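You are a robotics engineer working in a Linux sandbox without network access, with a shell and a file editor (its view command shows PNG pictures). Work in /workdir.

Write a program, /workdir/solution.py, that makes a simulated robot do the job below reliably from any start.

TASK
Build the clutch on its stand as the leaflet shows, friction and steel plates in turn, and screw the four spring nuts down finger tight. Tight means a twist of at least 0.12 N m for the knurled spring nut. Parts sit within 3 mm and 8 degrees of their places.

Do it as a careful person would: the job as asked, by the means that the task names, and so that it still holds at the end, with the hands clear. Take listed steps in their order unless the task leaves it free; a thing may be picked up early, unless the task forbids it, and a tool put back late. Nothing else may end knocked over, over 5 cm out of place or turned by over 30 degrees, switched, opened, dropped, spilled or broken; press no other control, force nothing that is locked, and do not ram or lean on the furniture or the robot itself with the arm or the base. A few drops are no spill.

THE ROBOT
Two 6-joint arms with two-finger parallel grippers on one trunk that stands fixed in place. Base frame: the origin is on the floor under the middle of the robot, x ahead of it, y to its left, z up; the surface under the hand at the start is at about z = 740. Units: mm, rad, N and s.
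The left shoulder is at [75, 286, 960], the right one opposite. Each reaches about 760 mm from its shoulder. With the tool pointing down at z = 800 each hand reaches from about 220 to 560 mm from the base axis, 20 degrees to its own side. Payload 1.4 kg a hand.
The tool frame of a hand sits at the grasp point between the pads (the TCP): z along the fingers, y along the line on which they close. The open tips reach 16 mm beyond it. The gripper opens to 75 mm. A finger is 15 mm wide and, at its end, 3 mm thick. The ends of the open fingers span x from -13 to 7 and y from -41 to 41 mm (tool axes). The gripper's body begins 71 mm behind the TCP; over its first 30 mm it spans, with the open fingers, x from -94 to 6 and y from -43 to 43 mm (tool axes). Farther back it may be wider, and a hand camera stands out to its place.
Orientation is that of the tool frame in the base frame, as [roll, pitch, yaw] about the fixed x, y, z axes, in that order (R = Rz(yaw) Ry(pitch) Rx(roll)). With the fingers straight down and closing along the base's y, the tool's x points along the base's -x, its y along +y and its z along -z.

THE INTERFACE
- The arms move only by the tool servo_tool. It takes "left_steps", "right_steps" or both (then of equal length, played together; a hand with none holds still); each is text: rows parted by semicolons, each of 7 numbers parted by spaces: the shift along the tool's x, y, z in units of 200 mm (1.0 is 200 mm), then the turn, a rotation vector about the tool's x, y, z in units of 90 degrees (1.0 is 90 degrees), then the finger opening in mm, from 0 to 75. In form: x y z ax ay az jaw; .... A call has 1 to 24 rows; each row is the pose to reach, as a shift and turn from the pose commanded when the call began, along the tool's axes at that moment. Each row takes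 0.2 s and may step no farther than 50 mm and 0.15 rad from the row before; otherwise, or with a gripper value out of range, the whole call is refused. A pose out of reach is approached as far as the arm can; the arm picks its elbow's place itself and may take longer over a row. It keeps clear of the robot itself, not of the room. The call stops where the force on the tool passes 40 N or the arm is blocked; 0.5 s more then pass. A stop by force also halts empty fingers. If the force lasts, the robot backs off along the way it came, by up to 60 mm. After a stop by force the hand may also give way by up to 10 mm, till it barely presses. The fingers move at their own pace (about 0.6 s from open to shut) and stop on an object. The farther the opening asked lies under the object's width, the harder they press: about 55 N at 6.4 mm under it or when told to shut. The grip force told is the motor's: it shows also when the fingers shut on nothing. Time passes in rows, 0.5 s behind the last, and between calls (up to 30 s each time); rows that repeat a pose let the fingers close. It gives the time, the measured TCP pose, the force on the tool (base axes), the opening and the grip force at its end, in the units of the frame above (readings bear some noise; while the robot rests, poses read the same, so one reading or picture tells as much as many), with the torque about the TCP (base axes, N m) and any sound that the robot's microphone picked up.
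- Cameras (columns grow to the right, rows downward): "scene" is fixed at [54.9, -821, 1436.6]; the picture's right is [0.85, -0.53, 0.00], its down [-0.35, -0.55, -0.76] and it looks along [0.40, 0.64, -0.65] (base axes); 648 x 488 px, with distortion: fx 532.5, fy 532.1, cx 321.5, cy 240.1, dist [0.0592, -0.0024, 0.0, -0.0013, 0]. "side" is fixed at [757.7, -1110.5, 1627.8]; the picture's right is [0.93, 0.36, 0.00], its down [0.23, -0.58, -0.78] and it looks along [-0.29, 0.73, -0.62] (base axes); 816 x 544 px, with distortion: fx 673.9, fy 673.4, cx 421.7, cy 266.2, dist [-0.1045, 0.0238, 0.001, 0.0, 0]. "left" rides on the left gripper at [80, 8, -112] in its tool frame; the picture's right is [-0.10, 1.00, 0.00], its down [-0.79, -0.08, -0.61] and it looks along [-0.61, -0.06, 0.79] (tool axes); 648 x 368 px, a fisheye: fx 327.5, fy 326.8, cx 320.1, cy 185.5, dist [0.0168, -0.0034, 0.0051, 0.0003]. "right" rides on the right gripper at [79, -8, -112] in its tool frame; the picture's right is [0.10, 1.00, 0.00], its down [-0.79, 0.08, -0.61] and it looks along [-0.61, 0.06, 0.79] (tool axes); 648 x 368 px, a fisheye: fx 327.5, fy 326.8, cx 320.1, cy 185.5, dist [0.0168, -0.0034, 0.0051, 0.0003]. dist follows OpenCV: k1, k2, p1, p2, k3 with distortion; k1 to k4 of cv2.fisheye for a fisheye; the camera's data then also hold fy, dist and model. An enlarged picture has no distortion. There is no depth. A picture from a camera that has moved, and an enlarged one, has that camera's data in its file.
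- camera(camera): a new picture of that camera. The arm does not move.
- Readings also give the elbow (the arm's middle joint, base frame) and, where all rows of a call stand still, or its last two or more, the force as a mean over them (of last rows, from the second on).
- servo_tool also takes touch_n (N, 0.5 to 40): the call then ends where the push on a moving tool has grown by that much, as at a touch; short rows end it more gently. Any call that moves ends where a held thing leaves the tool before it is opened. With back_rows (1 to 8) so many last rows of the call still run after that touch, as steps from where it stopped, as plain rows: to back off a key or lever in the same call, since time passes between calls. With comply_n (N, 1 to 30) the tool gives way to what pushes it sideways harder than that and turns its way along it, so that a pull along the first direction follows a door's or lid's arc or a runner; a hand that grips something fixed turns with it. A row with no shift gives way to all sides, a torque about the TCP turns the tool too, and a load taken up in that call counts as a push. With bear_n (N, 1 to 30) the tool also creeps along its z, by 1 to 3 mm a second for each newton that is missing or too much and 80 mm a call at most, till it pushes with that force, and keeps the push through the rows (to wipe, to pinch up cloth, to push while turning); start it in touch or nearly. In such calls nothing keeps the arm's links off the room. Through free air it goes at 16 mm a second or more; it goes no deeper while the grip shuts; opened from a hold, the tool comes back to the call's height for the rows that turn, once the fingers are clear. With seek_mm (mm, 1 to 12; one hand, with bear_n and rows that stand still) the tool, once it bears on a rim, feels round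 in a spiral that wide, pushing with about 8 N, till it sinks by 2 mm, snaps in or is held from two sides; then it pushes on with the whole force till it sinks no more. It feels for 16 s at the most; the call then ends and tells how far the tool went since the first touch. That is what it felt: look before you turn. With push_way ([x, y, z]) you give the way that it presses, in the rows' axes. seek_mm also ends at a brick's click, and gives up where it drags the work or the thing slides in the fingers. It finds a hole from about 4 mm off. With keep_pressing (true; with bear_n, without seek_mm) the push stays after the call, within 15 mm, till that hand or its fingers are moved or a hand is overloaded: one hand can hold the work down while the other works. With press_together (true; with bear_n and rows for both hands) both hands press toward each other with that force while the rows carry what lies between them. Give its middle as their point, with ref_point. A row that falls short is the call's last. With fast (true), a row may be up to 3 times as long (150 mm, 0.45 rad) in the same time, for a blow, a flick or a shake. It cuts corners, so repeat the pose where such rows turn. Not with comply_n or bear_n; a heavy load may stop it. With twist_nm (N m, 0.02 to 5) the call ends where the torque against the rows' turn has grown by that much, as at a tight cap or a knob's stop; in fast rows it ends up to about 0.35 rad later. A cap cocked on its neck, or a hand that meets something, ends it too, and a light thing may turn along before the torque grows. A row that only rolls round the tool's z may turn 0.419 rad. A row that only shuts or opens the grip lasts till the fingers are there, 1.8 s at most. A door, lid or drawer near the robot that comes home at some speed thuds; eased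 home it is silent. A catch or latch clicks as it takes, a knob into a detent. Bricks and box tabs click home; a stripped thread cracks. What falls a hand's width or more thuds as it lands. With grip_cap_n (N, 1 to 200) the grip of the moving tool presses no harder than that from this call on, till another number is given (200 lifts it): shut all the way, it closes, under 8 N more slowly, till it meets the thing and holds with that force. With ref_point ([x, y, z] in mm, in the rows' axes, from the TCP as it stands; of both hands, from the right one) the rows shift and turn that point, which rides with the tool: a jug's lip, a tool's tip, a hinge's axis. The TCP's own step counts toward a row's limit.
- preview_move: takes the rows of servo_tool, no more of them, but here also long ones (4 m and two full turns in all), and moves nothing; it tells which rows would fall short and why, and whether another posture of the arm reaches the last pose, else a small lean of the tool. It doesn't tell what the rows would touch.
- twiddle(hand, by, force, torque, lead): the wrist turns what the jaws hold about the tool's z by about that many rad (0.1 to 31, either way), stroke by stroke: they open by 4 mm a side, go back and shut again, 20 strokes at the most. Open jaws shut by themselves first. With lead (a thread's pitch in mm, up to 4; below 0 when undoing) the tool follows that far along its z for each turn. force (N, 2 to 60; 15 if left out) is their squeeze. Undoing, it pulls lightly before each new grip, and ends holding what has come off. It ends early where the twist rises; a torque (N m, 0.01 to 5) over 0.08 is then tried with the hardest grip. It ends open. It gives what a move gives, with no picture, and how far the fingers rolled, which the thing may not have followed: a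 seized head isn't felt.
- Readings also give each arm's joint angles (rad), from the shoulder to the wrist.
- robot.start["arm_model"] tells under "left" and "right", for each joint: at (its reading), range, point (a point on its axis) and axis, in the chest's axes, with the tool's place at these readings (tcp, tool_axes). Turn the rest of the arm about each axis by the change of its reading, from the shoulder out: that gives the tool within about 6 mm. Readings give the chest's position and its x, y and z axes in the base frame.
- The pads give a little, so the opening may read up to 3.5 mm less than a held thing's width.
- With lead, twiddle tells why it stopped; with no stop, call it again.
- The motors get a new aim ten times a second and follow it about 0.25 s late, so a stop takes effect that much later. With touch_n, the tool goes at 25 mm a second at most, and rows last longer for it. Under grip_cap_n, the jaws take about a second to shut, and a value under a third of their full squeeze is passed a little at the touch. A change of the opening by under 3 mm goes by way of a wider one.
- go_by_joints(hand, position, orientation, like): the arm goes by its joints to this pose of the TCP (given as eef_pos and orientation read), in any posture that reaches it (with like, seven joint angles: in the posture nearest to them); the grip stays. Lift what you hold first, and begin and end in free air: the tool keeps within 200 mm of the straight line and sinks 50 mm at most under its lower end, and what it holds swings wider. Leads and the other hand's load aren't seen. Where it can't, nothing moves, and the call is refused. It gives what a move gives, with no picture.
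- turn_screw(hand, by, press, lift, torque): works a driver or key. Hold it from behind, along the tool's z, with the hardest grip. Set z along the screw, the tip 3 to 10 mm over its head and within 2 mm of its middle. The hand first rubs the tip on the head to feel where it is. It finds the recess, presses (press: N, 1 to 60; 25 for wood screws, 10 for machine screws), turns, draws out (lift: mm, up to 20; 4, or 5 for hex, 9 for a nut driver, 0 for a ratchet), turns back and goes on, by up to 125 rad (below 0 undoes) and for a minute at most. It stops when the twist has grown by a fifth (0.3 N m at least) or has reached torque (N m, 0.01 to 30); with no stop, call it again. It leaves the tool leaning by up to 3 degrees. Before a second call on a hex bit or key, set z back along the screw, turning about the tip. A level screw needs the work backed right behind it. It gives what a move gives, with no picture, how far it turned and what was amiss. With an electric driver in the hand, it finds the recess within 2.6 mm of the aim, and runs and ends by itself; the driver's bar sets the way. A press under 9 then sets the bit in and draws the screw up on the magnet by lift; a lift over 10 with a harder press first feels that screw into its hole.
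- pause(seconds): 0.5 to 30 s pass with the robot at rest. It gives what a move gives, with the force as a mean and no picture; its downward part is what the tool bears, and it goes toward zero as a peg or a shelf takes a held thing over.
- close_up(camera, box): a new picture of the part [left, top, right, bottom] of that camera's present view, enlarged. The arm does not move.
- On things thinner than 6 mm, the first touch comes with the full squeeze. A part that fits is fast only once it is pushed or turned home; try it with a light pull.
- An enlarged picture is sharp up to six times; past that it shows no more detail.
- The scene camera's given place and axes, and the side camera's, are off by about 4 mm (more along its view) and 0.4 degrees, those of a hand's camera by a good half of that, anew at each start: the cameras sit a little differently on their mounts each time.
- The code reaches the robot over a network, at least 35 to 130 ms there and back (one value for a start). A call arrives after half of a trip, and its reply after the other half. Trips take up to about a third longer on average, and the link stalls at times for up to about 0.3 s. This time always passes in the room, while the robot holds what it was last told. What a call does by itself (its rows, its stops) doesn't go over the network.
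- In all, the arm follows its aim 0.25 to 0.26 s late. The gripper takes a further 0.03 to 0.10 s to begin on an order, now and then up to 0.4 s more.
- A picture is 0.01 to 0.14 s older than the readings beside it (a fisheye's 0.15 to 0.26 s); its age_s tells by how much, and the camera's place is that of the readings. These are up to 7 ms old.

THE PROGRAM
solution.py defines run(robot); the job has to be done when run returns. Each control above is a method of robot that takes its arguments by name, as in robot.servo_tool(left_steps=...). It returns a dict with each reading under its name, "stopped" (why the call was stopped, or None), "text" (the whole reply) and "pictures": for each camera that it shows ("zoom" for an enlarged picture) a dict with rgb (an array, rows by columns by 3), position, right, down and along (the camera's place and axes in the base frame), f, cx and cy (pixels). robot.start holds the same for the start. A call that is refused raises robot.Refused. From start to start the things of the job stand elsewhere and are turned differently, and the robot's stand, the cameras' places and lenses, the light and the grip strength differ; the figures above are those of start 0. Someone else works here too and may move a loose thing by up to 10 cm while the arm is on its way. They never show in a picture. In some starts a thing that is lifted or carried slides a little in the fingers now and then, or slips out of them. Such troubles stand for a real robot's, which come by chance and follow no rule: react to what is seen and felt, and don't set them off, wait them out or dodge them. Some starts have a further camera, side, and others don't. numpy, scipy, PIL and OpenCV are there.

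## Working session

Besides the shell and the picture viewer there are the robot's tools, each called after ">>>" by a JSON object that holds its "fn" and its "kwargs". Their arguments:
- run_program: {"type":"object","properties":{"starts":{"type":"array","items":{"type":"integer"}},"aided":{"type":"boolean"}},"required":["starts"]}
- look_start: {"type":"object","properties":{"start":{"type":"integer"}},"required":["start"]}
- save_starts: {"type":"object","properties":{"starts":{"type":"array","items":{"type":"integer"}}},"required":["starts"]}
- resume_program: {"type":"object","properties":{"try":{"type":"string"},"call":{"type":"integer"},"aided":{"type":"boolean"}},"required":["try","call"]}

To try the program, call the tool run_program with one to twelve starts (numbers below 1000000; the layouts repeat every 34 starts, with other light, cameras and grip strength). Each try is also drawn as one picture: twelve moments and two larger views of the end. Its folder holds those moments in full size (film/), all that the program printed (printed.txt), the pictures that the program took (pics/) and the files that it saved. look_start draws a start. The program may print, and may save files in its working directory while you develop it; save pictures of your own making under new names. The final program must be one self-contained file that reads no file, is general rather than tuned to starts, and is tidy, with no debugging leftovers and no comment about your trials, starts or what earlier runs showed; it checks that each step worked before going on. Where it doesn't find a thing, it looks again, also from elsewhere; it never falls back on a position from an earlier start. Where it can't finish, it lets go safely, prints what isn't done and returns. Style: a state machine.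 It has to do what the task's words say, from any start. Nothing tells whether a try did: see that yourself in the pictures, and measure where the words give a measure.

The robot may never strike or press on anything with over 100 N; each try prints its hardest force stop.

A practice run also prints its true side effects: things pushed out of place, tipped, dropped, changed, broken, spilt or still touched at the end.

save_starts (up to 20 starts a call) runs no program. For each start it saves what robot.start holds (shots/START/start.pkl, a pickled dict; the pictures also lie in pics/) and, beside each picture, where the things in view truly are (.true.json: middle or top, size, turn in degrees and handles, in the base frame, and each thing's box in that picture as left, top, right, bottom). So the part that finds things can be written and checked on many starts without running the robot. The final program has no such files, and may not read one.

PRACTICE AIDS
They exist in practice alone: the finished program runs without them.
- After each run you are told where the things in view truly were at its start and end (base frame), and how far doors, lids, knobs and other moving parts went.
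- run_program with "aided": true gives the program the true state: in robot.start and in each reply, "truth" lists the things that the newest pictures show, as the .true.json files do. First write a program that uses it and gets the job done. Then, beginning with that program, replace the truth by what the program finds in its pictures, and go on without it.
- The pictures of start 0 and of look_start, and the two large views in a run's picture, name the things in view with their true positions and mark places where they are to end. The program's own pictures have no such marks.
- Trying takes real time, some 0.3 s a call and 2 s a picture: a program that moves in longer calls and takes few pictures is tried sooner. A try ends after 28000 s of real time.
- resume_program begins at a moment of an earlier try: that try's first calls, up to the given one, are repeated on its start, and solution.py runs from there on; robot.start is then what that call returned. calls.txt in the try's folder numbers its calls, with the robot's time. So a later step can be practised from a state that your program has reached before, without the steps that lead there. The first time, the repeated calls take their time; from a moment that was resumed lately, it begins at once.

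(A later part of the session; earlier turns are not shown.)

```bash
cd /workdir && grep -n "def register" -A32 src/f_finding.py; sed -n 1,110p src/g_plan.py; ./st 046_start101 046_start107 046_start110 046_start103
```

```text
11:def register(view, body, pivot, doubt, span, grain=0.8, least=0.2):
12-    """Corrects the view's camera pose by a body whose place is known. Tells the correction and the fit."""
13-    fit = locate(view, [(shape, pose(-pivot) @ T) for shape, T in body], pose(pivot), doubt, span, grain=grain, tries=3)
14-    correction = pose(pivot) @ inv(fit.T) if fit.match > least else ORIGIN
15-    view.eye = correction @ view.eye
16-    view.hand = [(shape, correction @ T) for shape, T in view.hand]
17-    view.blockers = [(shape, correction @ T) for shape, T in view.blockers]
18-    return correction, fit
19-
20-
21-def tints(rgb):
22-    """The logarithms of red to green and of blue to green, and of green."""
23-    red, green, blue = np.moveaxis(np.log(rgb + 4), -1, 0)
24-    return red - green, blue - green, green
25-
26-
27-def colour_cast(view, stand):
28-    """How much redder and bluer than it is the picture shows the board's wood about the stand, as logarithms."""
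29-    points = carry(stand, hoop(92, BOARD_TOP))
30-    points = points[view.shows(points, [(STAND, stand)])]
31-    red, blue, _ = np.median(tints(view.sample(view.rgb, view.project(points)[None])), axis=(1, 2))
32-    return np.array([red - 0.18, 0, blue + 0.3])
33-
34-
35-def from_above(view, xs, ys, z):
36-    """The picture laid out on a level grid, and where the grid is in sight."""
37-    points = np.stack(np.broadcast_arrays(xs[:, None], ys, z), -1)
38-    flat = points.reshape(-1, 3)
39-    return view.sample(view.rgb, view.project(flat).reshape(len(xs), -1, 2)), view.shows(flat).reshape(len(xs), -1)
40-
41-
42-def find_leaflet(views):
43-    """The pose of the middle of the leaflet's foot and half its width, from where table turns to paper."""


# ---------------------------------------------------------------------------
# Planning: the leaflet's steps, how to take hold of a part, and where to bring it.
# ---------------------------------------------------------------------------

class Step:
    """One part to fit, with the heights of its underside.

    seat: where it belongs. gate: where it meets the rim that it has to pass, if it is held
    till then. release: the range in which to let it go. within: how well to aim, in mm.
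    mate: the part whose place and turn it has to follow.
    """

    def __init__(self, kind, seat, gate, release, within, mate=None):
        self.kind, self.seat, self.gate, self.release, self.within, self.mate = kind, seat, gate, release, within, mate

    def datum(self, room):
        T = next((part.T for part in room.fitted(self.mate)), ORIGIN)
        return pose((*T[:2, 3], self.seat)) @ spin(yaw_of(T))

    def places(self, room):
        """The places that are free for the part, in the datum's frame."""
        if self.kind not in (SPRING, NUT):
            return [ORIGIN]
        places = [pose((*post, 0)) for post in POSTS]
        return [T for T in places
                if all(norm((self.datum(room) @ T - part.T)[:2, 3]) > 12 for part in room.fitted(self.kind))]

    def fittings(self, room):
        """Each free place in each turn at which the part fits there."""
        turns = np.arange(0, 360, 15 if self.kind is BASKET else self.kind.period or 15)
        return np.array([place @ spin(turn) for place in self.places(room) for turn in turns])

    def seat_near(self, room, T):
        """The free seat that is nearest to the pose T."""
        return min(self.datum(room) @ self.fittings(room),
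                   key=lambda seat: norm((seat - T)[:2, 3]) + abs(wrap(yaw_of(seat) - yaw_of(T))) / 10)


STEPS = [
    Step(BUSH, 10, 39, (11.5, 20), 0.8),
    Step(BASKET, 10, 28.5, (11.5, 15), 1.5),
    Step(WASHER, 28.2, 39, (31.5, 36), 1.2),
    Step(HUB, 19.3, 39, (21, 25), 1.2),
    Step(FRICTION_PLATE, 22.8, None, (39.5, 47), 1.0, BASKET),
    Step(STEEL_PLATE, 25.6, None, (39.5, 47), 1.0, HUB),
    Step(FRICTION_PLATE, 27.3, None, (39.5, 47), 1.0, BASKET),
    Step(STEEL_PLATE, 30.1, None, (39.5, 47), 1.0, HUB),
    Step(FRICTION_PLATE, 32, None, (39.5, 47), 1.0, BASKET),
    Step(PRESSURE_PLATE, 35, 71.8, (55, 66), 1.2, HUB),
    Step(BEARING, 47.2, 52, (49.5, 53.5), 0.7, HUB),
    *[Step(SPRING, 42, 71.8, (44, 58), 1.3, HUB)] * 4,
    *[Step(NUT, 62, 71.8, (67, 67), 0.7, HUB)] * 4,
    Step(PIN, 44, 54.7, (45, 51), 0.6, BEARING),
]

TILTS = -25, -12, 0, 15, 30, 38, 45
APPROACH = 16   # how high over the clutch a part is brought in
GAP = 5.5       # between each open finger and the part that it is about to take
LET_GO = 2.5    # between each finger and a part that it has fitted
WIDE_GAP = 8    # between each finger and a part that it has set down
RIGHTING = {BUSH: 28, SPRING: 20, NUT: 28, BEARING: 35, WASHER: 35, PIN: 8}  # let go at this tilt, it still stands up


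class Grasp:
    """A tool pose in a part's frame, the part's width between the pads, and what speaks against it."""

    def __init__(self, local, width, gap, handicap):
        self.local, self.width, self.handicap = local, width, handicap
        self.opening = min(75, width + 2 * gap)


class Plan:
    """Which arm takes which part, and how. spot is the tool pose that sets it down, if it isn't to be fitted yet."""

    def __init__(self, rating, arm, part, grasp=None, spot=None):
        self.rating, self.arm, self.part, self.grasp, self.spot = rating, arm, part, grasp, spot


def hand_tilt(T):
    return np.arctan2(-T[..., 2, 0], -T[..., 2, 2]) / DEG


def hand_yaw(T):
    return np.arctan2(-T[..., 0, 1], T[..., 1, 1]) / DEG


def pinches(part, cramped):
    """Where a part can be pinched as it lies: the point, the hand's yaw, the width, the reach and the skew."""
    kind, yaw, tilt = part.kind, yaw_of(part.T), tilt_of(part.T)
    if kind in PLATES:
        rims = [(0, 47.35, 15.1), (22.5, 44.65, 9.7)] if kind is FRICTION_PLATE else [(15, 42.8, 13.2), (0, 44.4, 10)]
        return [(carry(part.T @ spin(a), (radius, 0, kind.pinch)), yaw + a + turn, width, kind.reach, 0)
                for first, radius, width in rims for a in np.arange(first, 360, kind.period) for turn in (-90, 90)]
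    point = carry(part.T, EZ * kind.pinch) if part.upright or kind is PIN else part.middle
    if part.upright or tilt > 165:
        yaws = np.arange(0, 360, 7.5 if cramped else 15)
        if kind is HUB or kind is PRESSURE_PLATE and not cramped:
            yaws = yaw + np.arange(45 * (kind is HUB), 360, 90)
        elif kind is WASHER:
            yaws = yaws[abs(wrap(yaws, 90)) < 20]
        reach = kind.reach if part.upright else min(kind.reach, point[2] - part.skin[:, 2].min() - 1.3)
        return [(point, a, kind.width, reach, 0) for a in yaws]
    found = [(point, part.heading + turn + skew, kind.width, 5, abs(skew))
             for turn in (0, 180) for skew in (0, -14, 14, -28, 28)[:5 if cramped else 1]]
    if abs(tilt - 90) < 20:
        found += [(part.middle, part.heading + turn, kind.height, 5, 0) for turn in (-90, 90)]
    return found

== 046_start101
[49] #0 Pick: the fingers do not get down beside the bush; [61] #0 Look: stopped in row 8 (right hand): the arm was blocked (arm near the robo; [65] #0 Pick: the arm can't get there; [269] #5 Fit: stopped in row 8 (right hand): the held thing left the tool; the comma; [361] #8 Pick: stopped in row 5 (left hand): the held thing left the tool; the comma; [606] #14 Fit: a pose is out of reach; [611] #14 stage; [1001] #20 The clutch is built and its four nuts are tight.; [1001] #20 END built 20 calls 1003 t 2044 wall 4812 cpu 316
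== 046_start107
[368] #10 stage; [481] #13 Fit: a pose is out of reach; [486] #13 stage; [541] #14 stage; [562] #14 stage; [953] #20 The clutch is built and its four nuts are tight.; [953] #20 END built 20 calls 955 t 1908 wall 4403 cpu 263
== 046_start110
[58] #0 stage; [307] #7 Pick: stopped in row 2 (right hand): the held thing left the tool; the comm; [731] #17 Pick: the fingers do not get down beside the spring nut; [743] #17 Pick: the fingers do not get down beside the spring nut; [756] #17 Pick: the fingers do not get down beside the spring nut; [794] #17 Check: the spring nut is not seated; [815] #17 stage; [836] #17 stage; [923] #18 Choose: no spring nut is seen within reach; [927] #18 Pick: the fingers do not get down beside the spring nut; [1044] #20 The clutch is built and its four nuts are tight.; [1044] #20 END built 20 calls 1045 t 2080 wall 4506 cpu 359
== 046_start103
[93] #1 Fit: the clutch is not to be seen; [106] #1 stage; [128] #1 SLID; [128] #1 SLID; [128] #1 SLID; [128] #1 Fit: the clutch is not to be seen; [160] #1 stage; [160] #1 Stage: stopped in row 5 (right hand): the force on the tool passed its limi; [165] #1 stage; [165] #1 Stage: stopped in row 4 (right hand): the force on the tool passed its limi; [170] #1 stage; [170] #1 Stage: stopped in row 5 (right hand): the force on the tool passed its limi; [176] #1 stage; [231] #1 Choose: no basket is seen within reach; [272] #1 Choose: no basket is seen within reach; [314] #1 Choose: no basket is seen within reach; [370] #1 Choose: no basket is seen within reach; [370] #1 Not fitted: basket, thrust washer, hub, friction plate, steel plate, fricti; [370] #1 END built 1 calls 371 t 921 wall 1832 cpu 431
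```

```bash
cd /workdir && ./lg 046_start110 722 800 210 | head -120; echo; ./lg 046_start101 40 68 230 | head -60
```

```text
 [725] stopped: stopped in row 14 (right hand): the torque grew by the amount asked; the commanded pose is now the measured one
 stroke jaw 0 stopped in row 14 (right hand): the torque grew by the amount asked; the commanded pose is now the measured one yaw 48 of 96..6 [-0.3 0.5 -1.9] open 14.3 sq 54 tz 0.01 [-0.6 -0.3 1.8]
[727] t1370 w3019 #16 CHECK
 L729 see_site<check m=0.38 n=1976 [0.3 -0.6 2.1 0.1 0.6 -0.1]
 mate basket [0.2 0.3 26.3] hub [-0.3 0.3 85.3] releas [-0.3 0.3 10.3]
 L729 placed m=0.53 n=232 [0.2 0.2 0.3 -0.5 -0.9 -0. ]
[729] t1372 w3028 #17 LOOK right spring_nut[-260. -199. -20.] t0 y1 m0.69 r24 yaw 15 tilt -18 w16
 L731 look<advance m=0.41 n=121 [-3.7 -1.6 -2.8 -0. -1. 0. ]
 L731 found spring_nut[-260. -196. -21.] t0 y5 m0.67
[731] t1383 w3046 #17 PICK right spring_nut[-260. -196. -21.] t0 y5 m0.67 r25 yaw 8 tilt -18 w16
 L734 seen spring_nut[-260. -194. -30.] t1 y5 m0.64 [-0.1 1.5 -9. ]
 L736 seen None None
 sink left 9.3 [10.2 5.4 32. ]
Pick: the fingers do not get down beside the spring nut
[740] t1407 w3073 #17 RECOVER
[741] t1410 w3082 #17 LOOK right spring_nut[-260. -196. -21.] t0 y5 m0.67 r21 yaw 8 tilt -18 w16
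 L743 look<advance m=0.42 n=122 [-3. 2.5 -3.2 -0. -0. 0.1]
 L743 found spring_nut[-261. -200. -21.] t0 y167 m0.71
[743] t1416 w3098 #17 PICK right spring_nut[-261. -200. -21.] t0 y167 m0.71 r22 yaw -22 tilt -18 w16
 L746 seen spring_nut[-261. -200. -28.] t1 y167 m0.74 [-0.5 0.2 -7. ]
 L749 seen None None
 sink left 8.7 [9.7 -1.9 28.3]
Pick: the fingers do not get down beside the spring nut
[753] t1442 w3127 #17 RECOVER
[754] t1445 w3136 #17 LOOK right spring_nut[-261. -200. -21.] t0 y167 m0.71 r19 yaw 7 tilt -18 w16
 L756 look<advance m=0.40 n=105 [-4. -0. -0.7 -0. -0.2 0. ]
 L756 found spring_nut[-261. -198. -21.] t0 y-174 m0.70
[756] t1452 w3152 #17 PICK right spring_nut[-261. -198. -21.] t0 y-174 m0.70 r19 yaw 7 tilt -18 w16
 L759 seen spring_nut[-259. -197. -31.] t1 y-174 m0.65 [1.4 1.1 -10. ]
 L762 seen None None
 sink left 8.2 [10.3 2.9 30.5]
Pick: the fingers do not get down beside the spring nut
[766] t1476 w3180 #17 RECOVER
[767] t1479 w3188 #17 LOOK right spring_nut[-261. -198. -21.] t0 y-174 m0.70 r18 yaw -22 tilt -18 w16
 L769 look<advance m=0.48 n=97 [-3.4 -0. -3.8 0. -1.3 0. ]
 L769 found spring_nut[-260. -197. -21.] t0 y-171 m0.69
[769] t1486 w3203 #17 PICK right spring_nut[-260. -197. -21.] t0 y-171 m0.69 r17 yaw -22 tilt -18 w16
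 L772 seen spring_nut[-260. -197. -20.] t1 y-171 m0.64 [0.1 -0. 1. ]
 L774 seen None None
 sink left 2.4 [2.8 -0.1 8.6]
 L781 hold [-0.5 -1.5 -0.8 -0. -0.5 -0. ] tilt 0.9 open 14.7 sq 48
[781] t1510 w3230 #17 FIT
 L785 hold [0.3 -0.8 1.6 -1.9 -1.3 0. ] tilt 2.4 open 14.7 sq 48
 L786 see_site<fit m=0.44 n=2266 [-1.3 -1.4 2.1 0.3 0.5 -0. ] held [-20. -16.6 88.2]
 mate basket [0.2 0.3 26.3] hub [-0.3 0.2 85.4] releas [-0.3 0.2 10.4]
 L788 line_up<enter m=0.39 n=2328 [-0.4 0.2 0.1 -0.1 0.1 -0. ] held [-19.6 -17.2 75. ]
 lined up [-20.4 -17.4 71.8] [0.8 0.1 3.2 0.4 -0.5 0. ]
 sink left 0.2 [-1. 0.2 0.6]
 lower left [1.7 0.6 0.7] [-0.9 -0.6 0.1]
 L792 enter<fit m=0.40 n=2271 [0.2 0.2 0. -0.1 0.1 -0. ] held [-18.9 -16.9 67.6]
 let go at [-18.9 -16.9 67.6] tilt 1 [0.4 0. 0.4]
[794] t1530 w3267 #17 CHECK
 L796 see_site<check m=0.37 n=2993 [-0.5 -0.2 1.8 0.3 0.2 0. ]
 mate basket [0.1 0.3 26.4] hub [-0.2 0.2 85.4] releas [-0.2 0.2 10.4]
 L796 placed m=0.00 n=0 [0. 0. 0. 0. 0. 0.]
 L798 see_site<check m=0.37 n=2925 [-0.7 0.1 1.2 0.4 0. -0. ]
 mate basket [0.1 0.3 26.4] hub [-0.2 0.2 85.2] releas [-0.2 0.2 10.2]
 L798 placed m=0.00 n=0 [0. 0. 0. 0. 0. 0.]
 L800 see_site<check m=0.37 n=2796 [-1.1 -1.1 1. 0.1 0.4 -0. ]
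 mate basket [0.1 0.3 26.3] hub [-0.2 0.2 85.2] releas [-0.2 0.2 10.2]
 L800 placed m=0.29 n=214 [-1.5 -3.8 -0.5 -2.7 0.4 -0. ]
Check: the spring nut is not seated
[800] t1542 w3287 #17 PICK right spring_nut[-22. -20. 67.] t3 y-50 m1.00 r28 yaw 15 tilt 15 w16

[45] t62 w129 #0 LOOK right bush[-256. 310. -17.] t0 y-4 m0.73 r23 yaw -15 tilt -18 w24
 L49 look<advance m=0.27 n=135 [6.3 -1.7 -1.7 -0. -0.6 -0.8]
 L49 found bush[-258. 317. -18.] t0 y-0 m0.60
[49] t94 w166 #0 PICK right bush[-258. 317. -18.] t0 y-0 m0.60 r20 yaw 0 tilt -18 w24
 L52 seen bush[-258. 320. -21.] t1 y-0 m0.39 [-0. 3. -3.6]
 L55 seen bush[-255. 316. -16.] t0 y-0 m0.30 [2.5 -1.3 1.7]
 sink left 11.4 [0.4 -0.8 7.8]
Pick: the fingers do not get down beside the bush
[59] t119 w192 #0 RECOVER
[61] t123 w202 #0 LOOK right bush[-258. 317. -18.] t0 y-0 m0.60 r16 yaw 0 tilt -18 w24
 [62] stopped: stopped in row 8 (right hand): the arm was blocked (arm near the robot's body); the commanded pose is now the measured one
Look: stopped in row 8 (right hand): the arm was blocked (arm near the robot's body); the commanded pose is now the measured one
[62] t131 w208 #0 RECOVER
[63] t134 w228 #0 LOOK right bush[-258. 317. -18.] t0 y-0 m0.60 r16 yaw 0 tilt -18 w24
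 L65 look<advance m=0.19 n=84 [-9.6 11. 4. -0. -0.1 1. ]
 L65 found bush[-276. 315. -16.] t0 y2 m0.55
[65] t146 w265 #0 PICK right bush[-276. 315. -16.] t0 y2 m0.55 r9 yaw 0 tilt -0 w24
```

```bash
cd /workdir && cat exp/L.py exp/J.py; cat exp/log.py | head -120; cat sub.py
```

```text
"""dev: load a saved look"""
exec(open('/workdir/lib.py').read())
KINDS={k.name:k for k in (BUSH,BASKET,WASHER,HUB,FRICTION_PLATE,STEEL_PLATE,PRESSURE_PLATE,BEARING,SPRING,NUT,PIN)}
def old_gains(run,cache={}):
    f='/workdir/runs/%s/gains.pkl'%run
    if run not in cache and not os.path.exists(f):
        c={'left':[],'right':[]}
        for n in range(1,50):
            if not os.path.exists('/workdir/runs/%s/L%04d.pk'%(run,n)): continue
            v,_,_,d=load_look(run,n,True)
            if 'calibrate' not in d['who']: continue
            rough=scan(v,alone(STAND),[spin(a) for a in (-6,0,6)],70,3,2)[:3]
            fit=best_of(refine(v,alone(STAND),g.T,g.T,[20,20,20,5,5,5],(24,16,10,6,3,2,2)) for g in rough or [Fit(ORIGIN)])
            if fit.match>.3: c[d['side']].append(colour_cast(v,fit.T))
        pickle.dump({k:np.exp(-np.mean(x,0)) if x else np.ones(3) for k,x in c.items()},open(f,'wb'))
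    if run not in cache: cache[run]=pickle.load(open(f,'rb'))
    return cache[run]
def load_look(run,n,raw=False):
    f='/workdir/runs/%s/L%04d'%(run,n); d=pickle.load(open(f+'.pk','rb')); d['rgb']=cv2.imread(f+'.jpg')[...,::-1]
    v=View(d,d['eye'],[(sh,d['tool']@T) for sh,T in fingers(d['opening'])+alone(PALM)]+[(TRUNK,d['frame'])],d['gains'] if 'gains' in d else np.ones(3) if raw else old_gains(run)[d['side']])
    room=Room(); room.leaflet=d['leaflet']; room.trunk=d['frame']
    room.built=[Part(KINDS[k],T) for k,T in d['built']]; room.loose=[Part(KINDS[k],T,m) for k,T,m in d['loose']]
    held=d['held'] and Part(KINDS[d['held'][0]],d['tool']@d['held'][1])
    return v,room,held,d
def looks(run,who=''):
    out=[]
    for f in sorted(glob.glob('/workdir/runs/%s/L*.pk'%run)):
        if who in pickle.load(open(f,'rb'))['who']: out.append(int(f[-7:-3]))
    return out
"""dev: load a saved job state offline"""
exec(open('/workdir/lib.py').read())
exec(open('/workdir/exp/dev.py').read())
import __main__,sys,types
class NoRobot:
    class Refused(Exception): pass
def job(run,call,state='*'):
    f=sorted(glob.glob('/workdir/runs/%s/s%04d_%s.pkl'%(run,call,state)),key=os.path.getmtime)[0]
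    return load(open(f,'rb').read(),NoRobot())


# ----- development only: logging, snapshots, resuming -----
import json,glob
NAMES={'bronze bush':BUSH,'clutch basket':BASKET,'thrust washer':WASHER,'clutch hub':HUB,'friction plate':FRICTION_PLATE,'steel plate':STEEL_PLATE,'pressure plate':PRESSURE_PLATE,'release bearing':BEARING,'clutch spring':SPRING,'lifter pin':PIN,'knurled spring nut':NUT}
import builtins
def print(*a,**k):
    with open('log.txt','a') as f: builtins.print(*a,file=f)
    if isinstance(a[0],str) and a[0].startswith(('END','Not fitted','The clutch')): builtins.print(*a)
class G: job=None; t0=time.time(); S=None; last=99; stop=None
def caller(skip=('home','see_clutch','held_at','w')):
    import sys
    f=sys._getframe(2); out=[]
    while f and len(out)<2:
        if f.f_code.co_name not in skip and not f.f_code.co_name.startswith('<'): out.append(f.f_code.co_name)
        f=f.f_back
    return '<'.join(out)
def true_of(kind,near,r=60):
    T=G.job.robot.truth
    if not T: return ''
    for t in T:
        if G.S is None and t['name']=='thrust washer': G.S=np.array([t['centre'][0]+187,t['centre'][1]-112,766.]); G.job.S=G.S
    if G.S is None: return ''
    c=[(np.array(t['centre'])-G.S,t) for t in T if NAMES.get(t['name']) is kind]
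    c=sorted([x for x in c if norm(x[0]-near)<r],key=lambda x:norm(x[0]-near))[:1]
    return ' '.join('TRUE %s y%.0f t%.0f'%(p-EZ*kind.height/2,t['yaw'],t['tilt']) for p,t in c)
_look=Arm.look
def w(self,*a):
    v=_look(self,*a); j=G.job
    if j is not None:
        v.n=j.robot.n; p=j.robot.last['pictures']['zoom']
        cv2.imwrite('L%04d.jpg'%v.n,p['rgb'][...,::-1],[cv2.IMWRITE_JPEG_QUALITY,96,cv2.IMWRITE_JPEG_SAMPLING_FACTOR,cv2.IMWRITE_JPEG_SAMPLING_FACTOR_444])
        pickle.dump(dict(f=v.f,cx=v.centre[0],cy=v.centre[1],eye=v.eye,tool=self.tool,frame=self.frame,opening=self.opening,who=caller(),side=self.side,gains=self.gains,
            held=j.held and (j.held.kind.name,j.hold),built=[(q.kind.name,q.T) for q in j.room.built],loose=[(q.kind.name,q.T,q.match) for q in j.room.loose],leaflet=j.room.leaflet,truth=j.robot.truth,args=a),open('L%04d.pk'%v.n,'wb'))
    return v
Arm.look=w
_register=register
def w(view,*a,**k):
    C,f=_register(view,*a,**k); j=G.job; s=''
    if j.held: T=C@j.arm.tool@j.hold; s='held %s %s'%(T[:3,3],true_of(j.held.kind,T[:3,3]))
    print('   L%d %s m=%.2f n=%d'%(view.n,caller(),f.match,f.count),step_to(pose(a[1]),f.T)/[1,1,1,DEG,DEG,DEG],s); return C,f
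register=w
def wrapm(cls,name,after):
    old=getattr(cls,name)
    def w(self,*a,**k):
        before=dict(hold=getattr(self,'hold',None),T=[p.T for p in G.job.room.built]); r=old(self,*a,**k); after(self,r,before,*a,**k); return r
    setattr(cls,name,w)
def pp(p): return '%s%s t%.0f y%.0f m%.2f'%(p.kind.name.replace(' ','_'),p.middle.round(),tilt_of(p.T),yaw_of(p.T) if p.upright else p.heading,p.match)
wrapm(Fitter,'see_hold',lambda s,r,b:print('   L%d hold'%s.robot.n,step_to(s.arm.tool@b['hold'],s.held.T)/[1,1,1,DEG,DEG,DEG],'tilt %.1f open %.1f sq %.0f'%(tilt_of(s.held.T),s.arm.opening,s.arm.squeeze),true_of(s.held.kind,s.held.T[:3,3])))
wrapm(Fitter,'see_site',lambda s,r,b,*a:s.room.fitted(BASKET) and print('   mate',*['%s %s %s'%(m.name[:6],show(p.T)[[0,1,5]],true_of(m,EZ*30)[5:]) for m in (BASKET,HUB,BEARING) for p in s.room.fitted(m)]))
_locate=locate
def w(view,*a,**k):
    f=_locate(view,*a,**k)
    if caller().startswith('home_on_part'): print('   L%d part m=%.2f n=%d'%(view.n,f.match,f.count),step_to(a[1],f.T)[:3])
    return f
locate=w
_recognise=recognise
def w(view,room,part,*a):
    s=_recognise(view,room,part,*a); print('   L%d seen'%view.n,s and pp(s),s and s.middle-part.middle); return s
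recognise=w
wrapm(Fitter,'has_slid',lambda s,r,b,v:r and print('   SLID'))
wrapm(Fitter,'line_up',lambda s,r,b,goal,*a:print('   lined up',goal[:3,3],step_to(goal,s.arm.tool@s.hold)/[1,1,1,DEG,DEG,DEG]))
wrapm(Arm,'lower',lambda s,r,b,T:print('   lower left',(s.tool-T)[:3,3],s.force))
wrapm(Arm,'sink',lambda s,r,b,h:print('   sink left %.1f'%r,s.force))
wrapm(Fitter,'stroke',lambda s,r,b,start,post,angle,jaw,*a,**k:print('   stroke jaw %.0f'%jaw,r,'yaw %.0f of %.0f..%.0f'%(hand_yaw(s.arm.tool),hand_yaw(start),hand_yaw(start)-angle),(s.arm.tool-nut_pose(post,hand_yaw(s.arm.tool),hand_tilt(start)))[:3,3],'open %.1f sq %.0f tz %.2f'%(s.arm.opening,s.arm.squeeze,s.arm.torque[2]),s.arm.force,[l for l in s.robot.last['text'].split('\n') if 'sound' in l] or ''))
wrapm(Job,'notice',lambda s,r,b,v:print('   L%d found'%v.n,'; '.join(pp(p) for p in r)))
_let_go=Fitter.let_go
def w(s,gap):
    T=s.arm.tool@s.hold; print('   let go at',T[:3,3],'tilt %.0f'%tilt_of(T),s.arm.force); _let_go(s,gap)
Fitter.let_go=w
_find_placed=find_placed
def w(view,step,seat,u):
    f=_find_placed(view,step,seat,u); print('   L%d placed m=%.2f n=%d'%(view.n,f.match,f.count),step_to(seat,f.T)/[1,1,1,DEG,DEG,DEG],true_of(step.kind,f.T[:3,3]+EZ*step.kind.height/2,30)); return f
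find_placed=w
def drive(j,state):
    G.job=j; G.S=getattr(j,'S',None)
    while state is not State.DONE:
        j.n=j.robot.n; j.state=state.name; dump(j,'s%04d_%s.pkl'%(j.n,state.name))
        if len(j.room.built)>=G.last or G.stop and G.stop(j,state): print('STOP'); break
        extra=''
        if state in(State.LOOK,State.PICK):
            p=j.plan; T=p.part.T@p.grasp.local; extra='%s %s r%.0f yaw %.0f tilt %.0f w%.0f%s %s'%(p.arm.side,pp(p.part),p.rating,hand_yaw(T),hand_tilt(T),p.grasp.width,' stage' if p.spot is not None else '',true_of(p.part.kind,p.part.middle,25))
        print('[%d] t%.0f w%.0f #%d %s'%(j.n,j.robot.t,time.time()-G.t0,len(j.room.built),state.name),extra,flush=True)
        was=state; state=j.advance(state)
        if was is State.SURVEY: print('   known','; '.join(pp(p) for p in j.room.loose),'leaflet',show(j.room.leaflet[0])[[0,1,5]],round(j.room.leaflet[1]))
        if was is State.PREPARE: print('   calib',show(inv(j.room.trunk)),len(j.sightings),[a.offsets/DEG for a in j.arms])
    print('END built %d calls %d t %.0f wall %.0f cpu %.0f'%(len(j.room.built),j.robot.n,j.robot.t,time.time()-G.t0,time.process_time()))
def resume(robot,run,call):
    path=sorted(glob.glob('/workdir/runs/%03d_*/s%04d_*.pkl'%(run,call)),key=os.path.getmtime)[0] if isinstance(run,int) else sorted(glob.glob('/workdir/runs/%s/s%04d_*.pkl'%(run,call)),key=os.path.getmtime)[0]
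    robot=Rec(robot,call); j=load(open(path,'rb').read(),robot); G.job=j; G.S=getattr(j,'S',None); return j,State[j.state]
def run(robot):
    robot=Rec(robot); G.t0=time.time(); drive(Job(robot),State.PREPARE)
def sub(f,a,b):
    f='/workdir/'+f; s=open(f).read(); assert s.count(a)==1,(f,a,s.count(a)); open(f,'w').write(s.replace(a,b))
```

```bash
cd /workdir && sed -n 60,365p src/f_finding.py; grep -n "BOARD\b\|BOARD_TOP =\|TABLE_TOP =" src/b_shapes.py
```

```text
def on_bench(room, point):
    behind, aside = room.behind_leaflet(point) if room.leaflet else (-1, 0)
    return beside(BOARD, point) < 110 and point[0] > BOARD[0] - BOARD[2] - 55 and (behind < 4 or aside > 0)


def circles(view, room):
    """Places where the picture shows a circle as big as one of the large parts."""
    xs, ys, z = np.arange(-340.0, 240, 2), np.arange(-560.0, 560, 2), BOARD_TOP + 6
    rgb, seen = from_above(view, xs, ys, z)
    tone = 8 * np.sqrt(rgb + 6)
    gx, gy = cv2.Sobel(tone, -1, 0, 1) / 4, cv2.Sobel(tone, -1, 1, 0) / 4
    slope = np.sqrt((gx ** 2 + gy ** 2).sum(2))
    weight = cv2.erode(seen.astype(np.float32), None) / (slope + 1) / (slope + 12)
    dx, dy = np.mgrid[-32:33, -32:33] * 2.0
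    angle, score = 2 * np.arctan2(dy, dx), 0
    for radius in (49.5, 58):
        band = np.exp(-0.5 * ((np.hypot(dx, dy) - radius) / 1.8) ** 2)
        parts = ((gx ** 2 - gy ** 2, np.cos(angle)), (2 * gx * gy, np.sin(angle)))
        score = np.maximum(score, sum(cv2.filter2D(g.sum(2) * weight, -1, band * k / band.sum()) for g, k in parts))
    rows, columns = np.nonzero((score == cv2.dilate(score, np.ones((41, 41)))) & (score > 0.2))
    places = [np.array([xs[i], ys[j], z]) for i, j in zip(rows, columns)]
    return [place for place in places if on_bench(room, place) and norm(place[:2]) > 70]


def woody(view, T, radius):
    """Whether a circle about the pose T is brown rather than grey; None if it is hidden."""
    points = carry(T, hoop(radius, 3))
    points = points[view.shows(points)]
    if len(points) < 12:
        return None
    red, blue, _ = tints(view.sample(view.rgb, view.project(points)[None]))
    return bool(np.median(red - blue) > 0.25)


def looks_like(view, part):
    """Whether the part's rim has the colour of its kind, and its middle is solid or open as it should be."""
    rim, middle = woody(view, part.T, 44), woody(view, part.T, 24)
    if part.kind in PLATES:
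        return rim is (part.kind is FRICTION_PLATE) and (middle or beside(BOARD, part.middle) > -25)
    return rim is middle is False


def large_parts(view, room):
    parts = []
    for place in circles(view, room):
        rough = []
        for kind in LARGE:
            guess = pose((*place[:2], floor_at(place) + 5 * (kind in PLATES)))
            fits = scan(view, alone(kind.shape), [guess @ spin(a) for a in range(0, kind.period, 5)], 22, 1.5)
            rough += [Part(kind, fit.T, fit.match) for fit in fits[:1] if looks_like(view, Part(kind, fit.T))]
        found = []
        for part in sorted(rough, key=lambda part: -part.match)[:2]:
            expected = rested(view, part, floor_at(part.middle) + 5 * (part.kind in PLATES))
            fit = locate(view, alone(part.kind.shape), expected, [5, 5, 4, 1, 1, 5], 5, (-3, 3, 15), 1, 4)
            found.append(Part(part.kind, levelled(fit.T), fit.match))
        if found and best_of(found).match > 0.28:
            parts.append(best_of(found))
    return parts


def fallen_part(view, room, kind):
    """A large part that has come to lie askew, or on top of other things; if the picture shows one."""
    def unknown(fit):
        place = fit.T[:3, 3]
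        return (on_bench(room, place) and TABLE_TOP - 5 < place[2] < (80 if norm(place[:2]) < 100 else 35)
                and all(norm((place - part.T[:3, 3])[:2]) > 10 for part in room.loose + room.built if part.kind.large))

    rings = alone(Shape([ring for ring in kind.shape.rings if not ring[0]], spacing=3))
    leans = [ORIGIN] + [pose(R=rot(carry(spin(way), tilt * DEG * EX)))
                        for tilt in (9, 18, 27) for way in range(0, 360, 45)]
    rough = []
    for pixel in view.size * np.array([(x, y) for x in (0.17, 0.5, 0.83) for y in (0.15, 0.45)]):
        guesses = [pose(view.at_height(pixel, z)[0]) @ lean for z in range(-10, 60, 15) for lean in leans]
        span = view.size[0] / 6 / view.scale(guesses[0][:3, 3])
        rough += [fit for fit in scan(view, rings, guesses, span, 1.5, 2) if unknown(fit)][:4]
    rough = [refine(view, rings, fit.T, fit.T, [8, 8, 8, 6, 6, 0.1], (7, 5, 3, 2)) for fit in rough]
    parts = []
    for start in sorted(filter(unknown, rough), key=lambda fit: -fit.match)[:4]:
        fit = locate(view, alone(kind.shape), start.T, [3, 3, 1.4, 3, 3, 5], 2, range(0, kind.period, 3), 1)
        rests = -4 < room.space(fit.T, kind.shape.creases[:, :3])[0] < 5
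        if unknown(fit) and rests and fit.count > 120 and woody(view, fit.T, 44) is (kind is FRICTION_PLATE):
            parts.append(Part(kind, fit.T, fit.match, fallen=True))
    return [part for part in sorted(parts, key=lambda part: -part.match)[:1] if part.match > 0.48]


def rested(view, part, floor):
    """The part's pose after sliding along the line of sight till its lowest point is at floor."""
    sight = part.middle - view.eye[:3, 3]
    return pose(sight * (floor - part.skin[:, 2].min()) / sight[2]) @ part.T


def steadied(view, kind, T, expected):
    """Slides a small part, whose distance a picture tells poorly, along the line of sight toward its expected place."""
    if kind.large:
        return T
    middle = Part(kind, T).middle
    sight = unit(middle - view.eye[:3, 3])
    slide = (Part(kind, expected).middle - middle)[:2] @ sight[:2] / (sight[:2] @ sight[:2] + 0.15)
    return pose(np.clip(slide, -4, 4) * sight) @ T


def flipped(kind, T):
    return T @ pose(EZ * kind.height, np.diag([1.0, -1, -1]))


def knurl(view, T):
    """How much plainer a nut's flutes are at the top of pose T than at its foot. Its true foot is smooth.

    Seen along its axis a nut shows no flutes, and is rather taken to stand than to be upside down.
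    """
    eye = carry(inv(T), view.eye[:3, 3])
    if norm(eye[:2]) < np.tan(13 * DEG) * abs(eye[2]):
        return 0.2 * T[2, 2]
    a = np.arctan2(eye[1], eye[0]) + np.arange(-52, 53, 1.5) * DEG
    wave, depths = np.hanning(len(a) - 1) * np.exp(1j * FLUTES * a[1:]), []
    for heights in (np.arange(8.9, 10.7, 0.25), np.arange(0.25, 2.1, 0.25)):
        points = np.stack(np.broadcast_arrays(7.9 * np.cos(a), 7.9 * np.sin(a), heights[:, None]), -1).reshape(-1, 3)
        tone = view.sample(view.tone, view.project(carry(T, points)).reshape(len(heights), -1, 2))
        depths.append(norm(wave @ np.diff(tone, axis=1), axis=1).mean() + 1)
    return np.log(depths[0] / depths[1])


def attitudes(room, kind, view, pixel, close):
    """The ways in which a small part at a pixel may rest, more finely if seen close: kind, pose, doubt, handicap."""
    pace, leans = (10, (26, 34, 42)) if close else (20, (35,))
    ways = [(0, 0, 0.5, 0)] + [(0, 180, 0.5, 0)] * (kind not in ALIKE)
    if kind is not WASHER:
        ways += [(yaw, 76 if kind is PIN else 90, 1, 0.02) for yaw in range(0, 180 if kind in ALIKE else 360, pace)]
    if kind is not PIN:
        ways += [(yaw, tilt, 8, 0.04) for yaw in range(0, 360, 2 * pace) for tilt in leans]
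    floors = {floor for floor in [TABLE_TOP, BOARD_TOP, PEDESTAL[5], 0] + [top for _, top in room.decks]
              for place in (view.at_height(pixel, floor + up)[0] for up in (2, 7, 12)) for leaning in (False, True)
              if on_bench(room, place) and room.support(kind, place, leaning) == floor}
    for yaw, tilt, lean, handicap in ways:
        centred = spin(yaw) @ pose(R=rot(EY * tilt * DEG)) @ pose(-EZ * kind.height / 2)
        for floor in floors:
            T = pose(view.at_height(pixel, floor - carry(centred, kind.skin)[:, 2].min())[0]) @ centred
            if room.support(kind, Part(kind, T).middle, lean > 1) == floor:
                unpropped = lean > 1 and room.space(T, kind.skin, floor)[0] > 5
                yield kind, T, [6, 6, 1.5, lean, lean, 10], handicap + 0.1 * unpropped


class Patches:
    """Where a picture has the colour of a kind of small part, apart from the fingers and from other things."""

    def __init__(self, view, kind, others, scale):
        self.view, self.scale, self.close = view, scale, scale > 3
        self.free = ~self.covered([carry(T, shape.creases[:, :3]) for shape, T in view.hand[:2]], 1.5)
        if kind in (BEARING, PIN, WASHER):
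            lid = [part.skin for part in others if part.kind is PRESSURE_PLATE and part.on_stand]
            taken = self.covered([part.skin for part in others] + [cuboid(*Room.BASE), cuboid(*BLOCK)], 3)
            small = self.covered([part.skin for part in others if not part.kind.large], 1)
            self.free &= ~taken | self.covered(lid, 0) & ~small
        else:
            alike = next(kinds for kinds in COLOURS if kind in kinds)
            self.free &= ~self.covered([part.skin for part in others if part.kind in alike], 3)
        mask = cv2.morphologyEx((self.coloured(kind) & self.free).astype(np.uint8), cv2.MORPH_CLOSE, self.disc(1.2))
        cv2.drawContours(mask, cv2.findContours(mask, cv2.RETR_EXTERNAL, cv2.CHAIN_APPROX_SIMPLE)[0], -1, 1, -1)
        count, labels = cv2.connectedComponents(self.opened(mask))
        self.blobs = [labels == k for k in range(1, count)]

    def disc(self, radius):
        return cv2.getStructuringElement(cv2.MORPH_ELLIPSE, (2 * int(radius * self.scale) + 1,) * 2)

    def opened(self, mask):
        return cv2.morphologyEx(mask.astype(np.uint8), cv2.MORPH_OPEN, self.disc(3.5))

    def covered(self, solids, margin):
        mask = sum(map(self.view.silhouette, solids), np.zeros(self.view.size[::-1], np.uint8))
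        return cv2.dilate(mask, self.disc(margin)) > 0

    def coloured(self, kind):
        red, blue, level = tints(self.view.rgb)
        if kind is NUT:
            return blue - red > 0.55
        if kind in (SPRING, BUSH):
            pixels = np.indices(self.view.size).T.reshape(-1, 2)
            wood = np.any([beside(BOARD, self.view.at_height(pixels, z)) < 6 for z in (RAIL_TOP, TABLE_TOP)], 0)
            return (blue < np.where(wood.reshape(blue.shape), -0.6, -0.35)) & (red < 0.35 - blue / 5)
        if kind is BEARING:
            return (red > 0.36) & (blue > -0.7) & (red + blue / 2 > 0.2)
        small = cv2.resize((level * 40).astype(np.uint8), None, fx=0.25, fy=0.25, interpolation=cv2.INTER_AREA)
        shade = cv2.resize(cv2.medianBlur(small, 2 * int(7 * self.scale) + 1), tuple(self.view.size)) / 40 - level
        return (shade > 0.9) | (shade > 0.4) & (red < 0.1) & (blue > -0.12)

    def overlap(self, part, blob):
        """How well the part accounts for the blob, from 0 to 1. Of the bearing only the nearer seal has colour."""
        eye, skin = self.view.eye[:3, 3], part.skin
        if part.kind is BEARING:
            near = BEARING.height * (carry(inv(part.T), eye)[2] > 4)
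            skin = carry(part.T, hoop(12, near))
        hidden = TRAY.hides(eye, skin + 2 * EZ)
        hull, slack = self.view.silhouette(skin if hidden.all() else skin[~hidden]) & self.free, 10 * self.scale ** 2
        return ((hull & blob).sum() + slack) / ((hull | blob).sum() + 2 * slack)

    def explain(self, blob, guesses, span=7, share=0.5):
        """The small part that best accounts for the edges and, for a share of its rating, for the blob."""
        def rated(kind, fit, handicap):
            return Part(kind, fit.T, (1 - share) * fit.match + share * self.overlap(Part(kind, fit.T), blob) - handicap)

        view, rough, parts = self.view, [], []
        for kind, expected, doubt, handicap in guesses:
            fits = scan(view, alone(kind.shape), [expected], span, 0.5, 3 if self.close else 1)
            if fits:
                rough.append((best_of(rated(kind, fit, handicap) for fit in fits), expected, doubt, handicap))
        rough.sort(key=lambda guess: -guess[0].match)
        for part, expected, doubt, handicap in rough[:5] + [guess for guess in rough[5:] if guess[3] <= 0]:
            kind = part.kind
            fit = refine(view, alone(kind.shape), part.T, expected, doubt, (9, 6, 4, 3, 2) if self.close else (5, 3, 2))
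            if kind is SPRING and self.close:
                coil = (scan(view, kind.detail, [fit.T @ spin(turn) for turn in kind.turns], 1, 0.3) or [fit])[0].T
                expected = expected @ spin(yaw_of(inv(expected) @ coil))
                fit = refine(view, kind.detail, coil, expected, doubt, (5, 4, 3, 2))
            parts.append(rated(kind, fit, handicap))
        return best_of(parts) if parts else None


def middle_of(blob):
    return np.argwhere(blob).mean(0)[::-1]


def small_parts(view, room, large):
    scale, parts = view.scale(view.at_height(view.size * (0.5, 0.3), BOARD_TOP)[0]), []
    for kinds in COLOURS:
        patches = Patches(view, kinds[0], room.built + large + parts, scale)
        for blob in patches.blobs:
            while blob.any():
                place = view.at_height(middle_of(blob), BOARD_TOP)[0]
                if not 90 < blob.sum() / view.scale(place) ** 2 < 1800:
                    break
                ways = [way for kind in kinds for way in attitudes(room, kind, view, middle_of(blob), patches.close)]
                part = patches.explain(blob, ways)
                if part is None or part.match < 0.35 or not view.silhouette(part.skin)[blob].any():
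                    break
                if part.kind is NUT and patches.close and knurl(view, part.T) < 0:
                    part.T = flipped(NUT, part.T)
                parts.append(part)
                blob = patches.opened(blob & ~view.silhouette(part.skin)) > 0
    return parts


def recognise(view, room, part, span, anyhow):
    """A small part as a close picture shows it near its place: resting as was thought, or else anyhow."""
    kind, others, scale = part.kind, copy(room), 5
    others.loose = [other for other in room.loose if other is not part]
    patches = Patches(view.shrunk(view.scale(part.middle) / scale), kind, others.built + others.loose, scale)
    small, doubt = patches.view, part.doubt(0.6 * span, 3, 1 if part.level else 6, 6)
    pixel, blob = small.project(part.middle)[0], np.zeros_like(patches.free)
    nearest = min(patches.blobs, key=lambda blob: norm(middle_of(blob) - pixel), default=None)
    if nearest is not None and norm(middle_of(nearest) - pixel) < (span + kind.radius / 2) * scale:
        pixel, blob = middle_of(nearest), nearest
    guesses = [(kind, part.T, doubt, -0.02 * anyhow)]
    if anyhow and kind not in ALIKE:
        guesses.append((kind, flipped(kind, part.T), doubt, 0))
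    if anyhow:
        guesses += attitudes(others, kind, small, pixel, True)
    seen = patches.explain(blob, guesses, span, 0.2)
    if seen is None or seen.match < 0.22:
        return None
    if kind is NUT and knurl(small, seen.T) < -0.3 * np.sign(seen.T[:3, 2] @ part.T[:3, 2]):
        seen.T = flipped(NUT, seen.T)
    seen.T = refine(view, kind.detail, seen.T, seen.T, seen.doubt(3, 2, 0.5, 1), (5, 3, 2)).T
    return seen


def has_colour(view, part):
    """The share of a small part's upper half, as far as it is in sight, that has the colour of its kind."""
    patches = Patches(view.shrunk(view.scale(part.middle) / 5), part.kind, [], 5)
    points = carry(part.T, np.vstack([hoop(0.8 * part.kind.radius, part.kind.height * up) for up in (0.6, 0.8, 1)]))
    pixels = patches.view.project(points[view.shows(points)])
    return view.sample(1.0 * patches.coloured(part.kind), pixels[None]).mean() if len(pixels) > 10 else 1


def plain(view, part):
    """Whether the picture could not miss the part, were it there."""
    return view.scale(part.middle) > 2 and view.shows(part.skin).mean() > 0.8


def detect(view, room):
    """The loose parts in a picture. The less of a part is in sight, and the farther off, the less it counts."""
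    view.neighbours = []
    large = large_parts(view, room)
    view.neighbours = room.fixture
    small = small_parts(view, room, large + [part for part in room.loose if part.kind.large and not plain(view, part)])
    view.neighbours = []
    for part in large + small:
        part.match *= (0.5 + view.shows(part.skin).mean() / 2) * min(1, view.scale(part.middle) / 1.4) ** 0.3
    return large + small


def distinct(parts):
    """The likeliest of the parts, such that no two are in one place."""
    def apart(one, other):
        distance = norm((one.middle - other.middle)[:2])
        if one.kind is not other.kind and (one.fallen or other.fallen):
            return distance > 10
        return (distance > 0.8 * (one.kind.radius + other.kind.radius)
                or one.kind.large != other.kind.large and {one.kind, other.kind}.isdisjoint((PIN, BEARING)))

    kept = []
    for part in sorted(parts, key=lambda part: -part.match):
        if all(apart(part, other) for other in kept):
            kept.append(part)
    return kept
202:BOARD = -65.5, 0, 161, 440, TABLE_TOP, BOARD_TOP
208:TRAY = Shape(PEGS, [cuboid(*box) for box in [BOARD, BLOCK] + RAILS], [(*BLOCK[:2], 6, BLOCK[5])], spacing=3)
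```

```bash
cd /workdir && ./lg 046_start103 60 135 200 | head -70
```

```text
 L61 line_up<enter m=0.45 n=256 [0.5 -1.3 0.8 -0.1 0.1 -0.1] held [1.1 1.6 42.2]
 L63 line_up<enter m=0.46 n=258 [-0.4 1.2 -0.1 -0. -0. 0. ] held [0.7 -0.7 41.6]
 L65 line_up<enter m=0.46 n=255 [-0.7 0.2 -0.1 -0.1 0. 0. ] held [1.5 0.6 41.9]
 lined up [0. 0. 39.] [1.5 0.6 2.9 0.3 -0.3 0.1]
 sink left 0.6 [-0.4 -0.8 0.9]
 lower left [0.2 0. -1.3] [0.7 0.8 -0.1]
 L73 enter<fit m=0.45 n=218 [-0.1 -0.2 -0.6 0. -0. 0.1] held [0.4 -0. 11. ]
 let go at [0.4 -0. 11. ] tilt 0 [-0.3 -0.7 0.5]
[75] t124 w210 #0 CHECK
 L77 see_site<check m=0.07 n=589 [5.4 9.3 3.5 0.4 0.1 0. ]
 L77 see_site<check m=0.38 n=615 [16.1 9.7 21.6 1.5 -2.7 0.4]
 L77 placed m=0.44 n=252 [0.3 0.1 0.1 0.3 -0.9 -0. ]
[77] t126 w224 #1 LOOK right basket[-144. 215. -1.] t0 y0 m0.46 r27 yaw 45 tilt 45 w32
 L79 look<advance m=0.31 n=730 [-7.1 1. -4.8 0.2 0.7 -0.2]
 L79 found basket[-156. 205. 4.] t0 y-1 m0.35
[79] t132 w241 #1 PICK right basket[-156. 205. 4.] t0 y-1 m0.35 r27 yaw 45 tilt 38 w32
 L82 part m=0.35 n=830 [-0. 3.5 4.6]
 L85 part m=0.30 n=1083 [-0.8 -0.5 -0. ]
 L87 part m=0.30 n=1046 [-0.9 1. 0.1]
 sink left 0.1 [-0.1 0.5 -0.4]
 L93 hold [-0.6 -0.5 -0.7 0.2 -0. -0.1] tilt 4.6 open 31.4 sq 53
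[93] t157 w272 #1 FIT
 L96 hold [0. 0. -0. 0.1 0. -0.1] tilt 0.3 open 31.4 sq 53
 L97 see_site<fit m=0.15 n=549 [-4.2 -9.6 -3.6 0.8 -1.1 -0. ] held [-64.4 96.7 65.8]
 L97 see_site<fit m=0.23 n=548 [-3.6 -10.9 -8.1 -0.1 -0.4 -1.7] held [-64.4 96.7 65.8]
 L97 see_site<fit m=0.15 n=549 [-4.2 -9.6 -3.6 0.8 -1.1 -0. ] held [-59.4 107. 68.9]
 L104 line_up<enter m=0.12 n=87 [-0.6 2.6 -0.3 0.1 0.1 -0. ] held [7.3 4.1 46.1]
 L104 line_up<enter m=0.21 n=137 [-11.5 2.5 1.1 0.7 0.1 -0.3] held [7.3 4.1 46.1]
 L104 line_up<enter m=0.12 n=87 [-0.6 2.6 -0.3 0.1 0.1 -0. ] held [7.3 4.1 46.1]
Fit: the clutch is not to be seen
[104] t176 w309 #1 RECOVER
[106] t180 w315 #1 STAGE
 let go at [-55.2 -135.4 -7.5] tilt 1 [-0.9 0. -3.1]
[115] t198 w347 #1 LOOK right basket[-55. -136. -2.] t0 y-33 m0.35 r27 yaw 15 tilt 38 w32
 L117 look<advance m=0.15 n=258 [-13.3 -13. 1.5 0.1 -0.2 -0.6]
 L117 found basket[-56. -134. 1.] t0 y13 m0.36; lifter_pin[-109. -77. -6.] t0 y-3 m0.69
[117] t200 w358 #1 PICK right basket[-56. -134. 1.] t0 y13 m0.36 r27 yaw 15 tilt 38 w32
 L120 part m=0.33 n=930 [0.1 -0.3 1.6]
 L122 part m=0.32 n=1058 [-0.3 0.3 -0.1]
 sink left -2.1 [-0.7 0.6 1.5]
 L128 hold [-0.2 -0.1 -0.7 0.1 -0.2 -0. ] tilt 4.0 open 31.4 sq 53
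[128] t220 w384 #1 FIT
 L131 hold [0. 0. -0. -0. 0. -0.] tilt 0.4 open 31.4 sq 52
 L132 see_site<fit m=0.17 n=548 [-4. -8.7 -3.1 0.9 -0.3 -0. ] held [-38.4 108.6 57.6]
 L132 see_site<fit m=0.22 n=561 [-2.7 -13.5 -3.1 -0.1 0.4 -2. ] held [-38.4 108.6 57.6]
 L132 see_site<fit m=0.17 n=548 [-4. -8.7 -3.1 0.9 -0.3 -0. ] held [-34.3 117.8 59.2]
```

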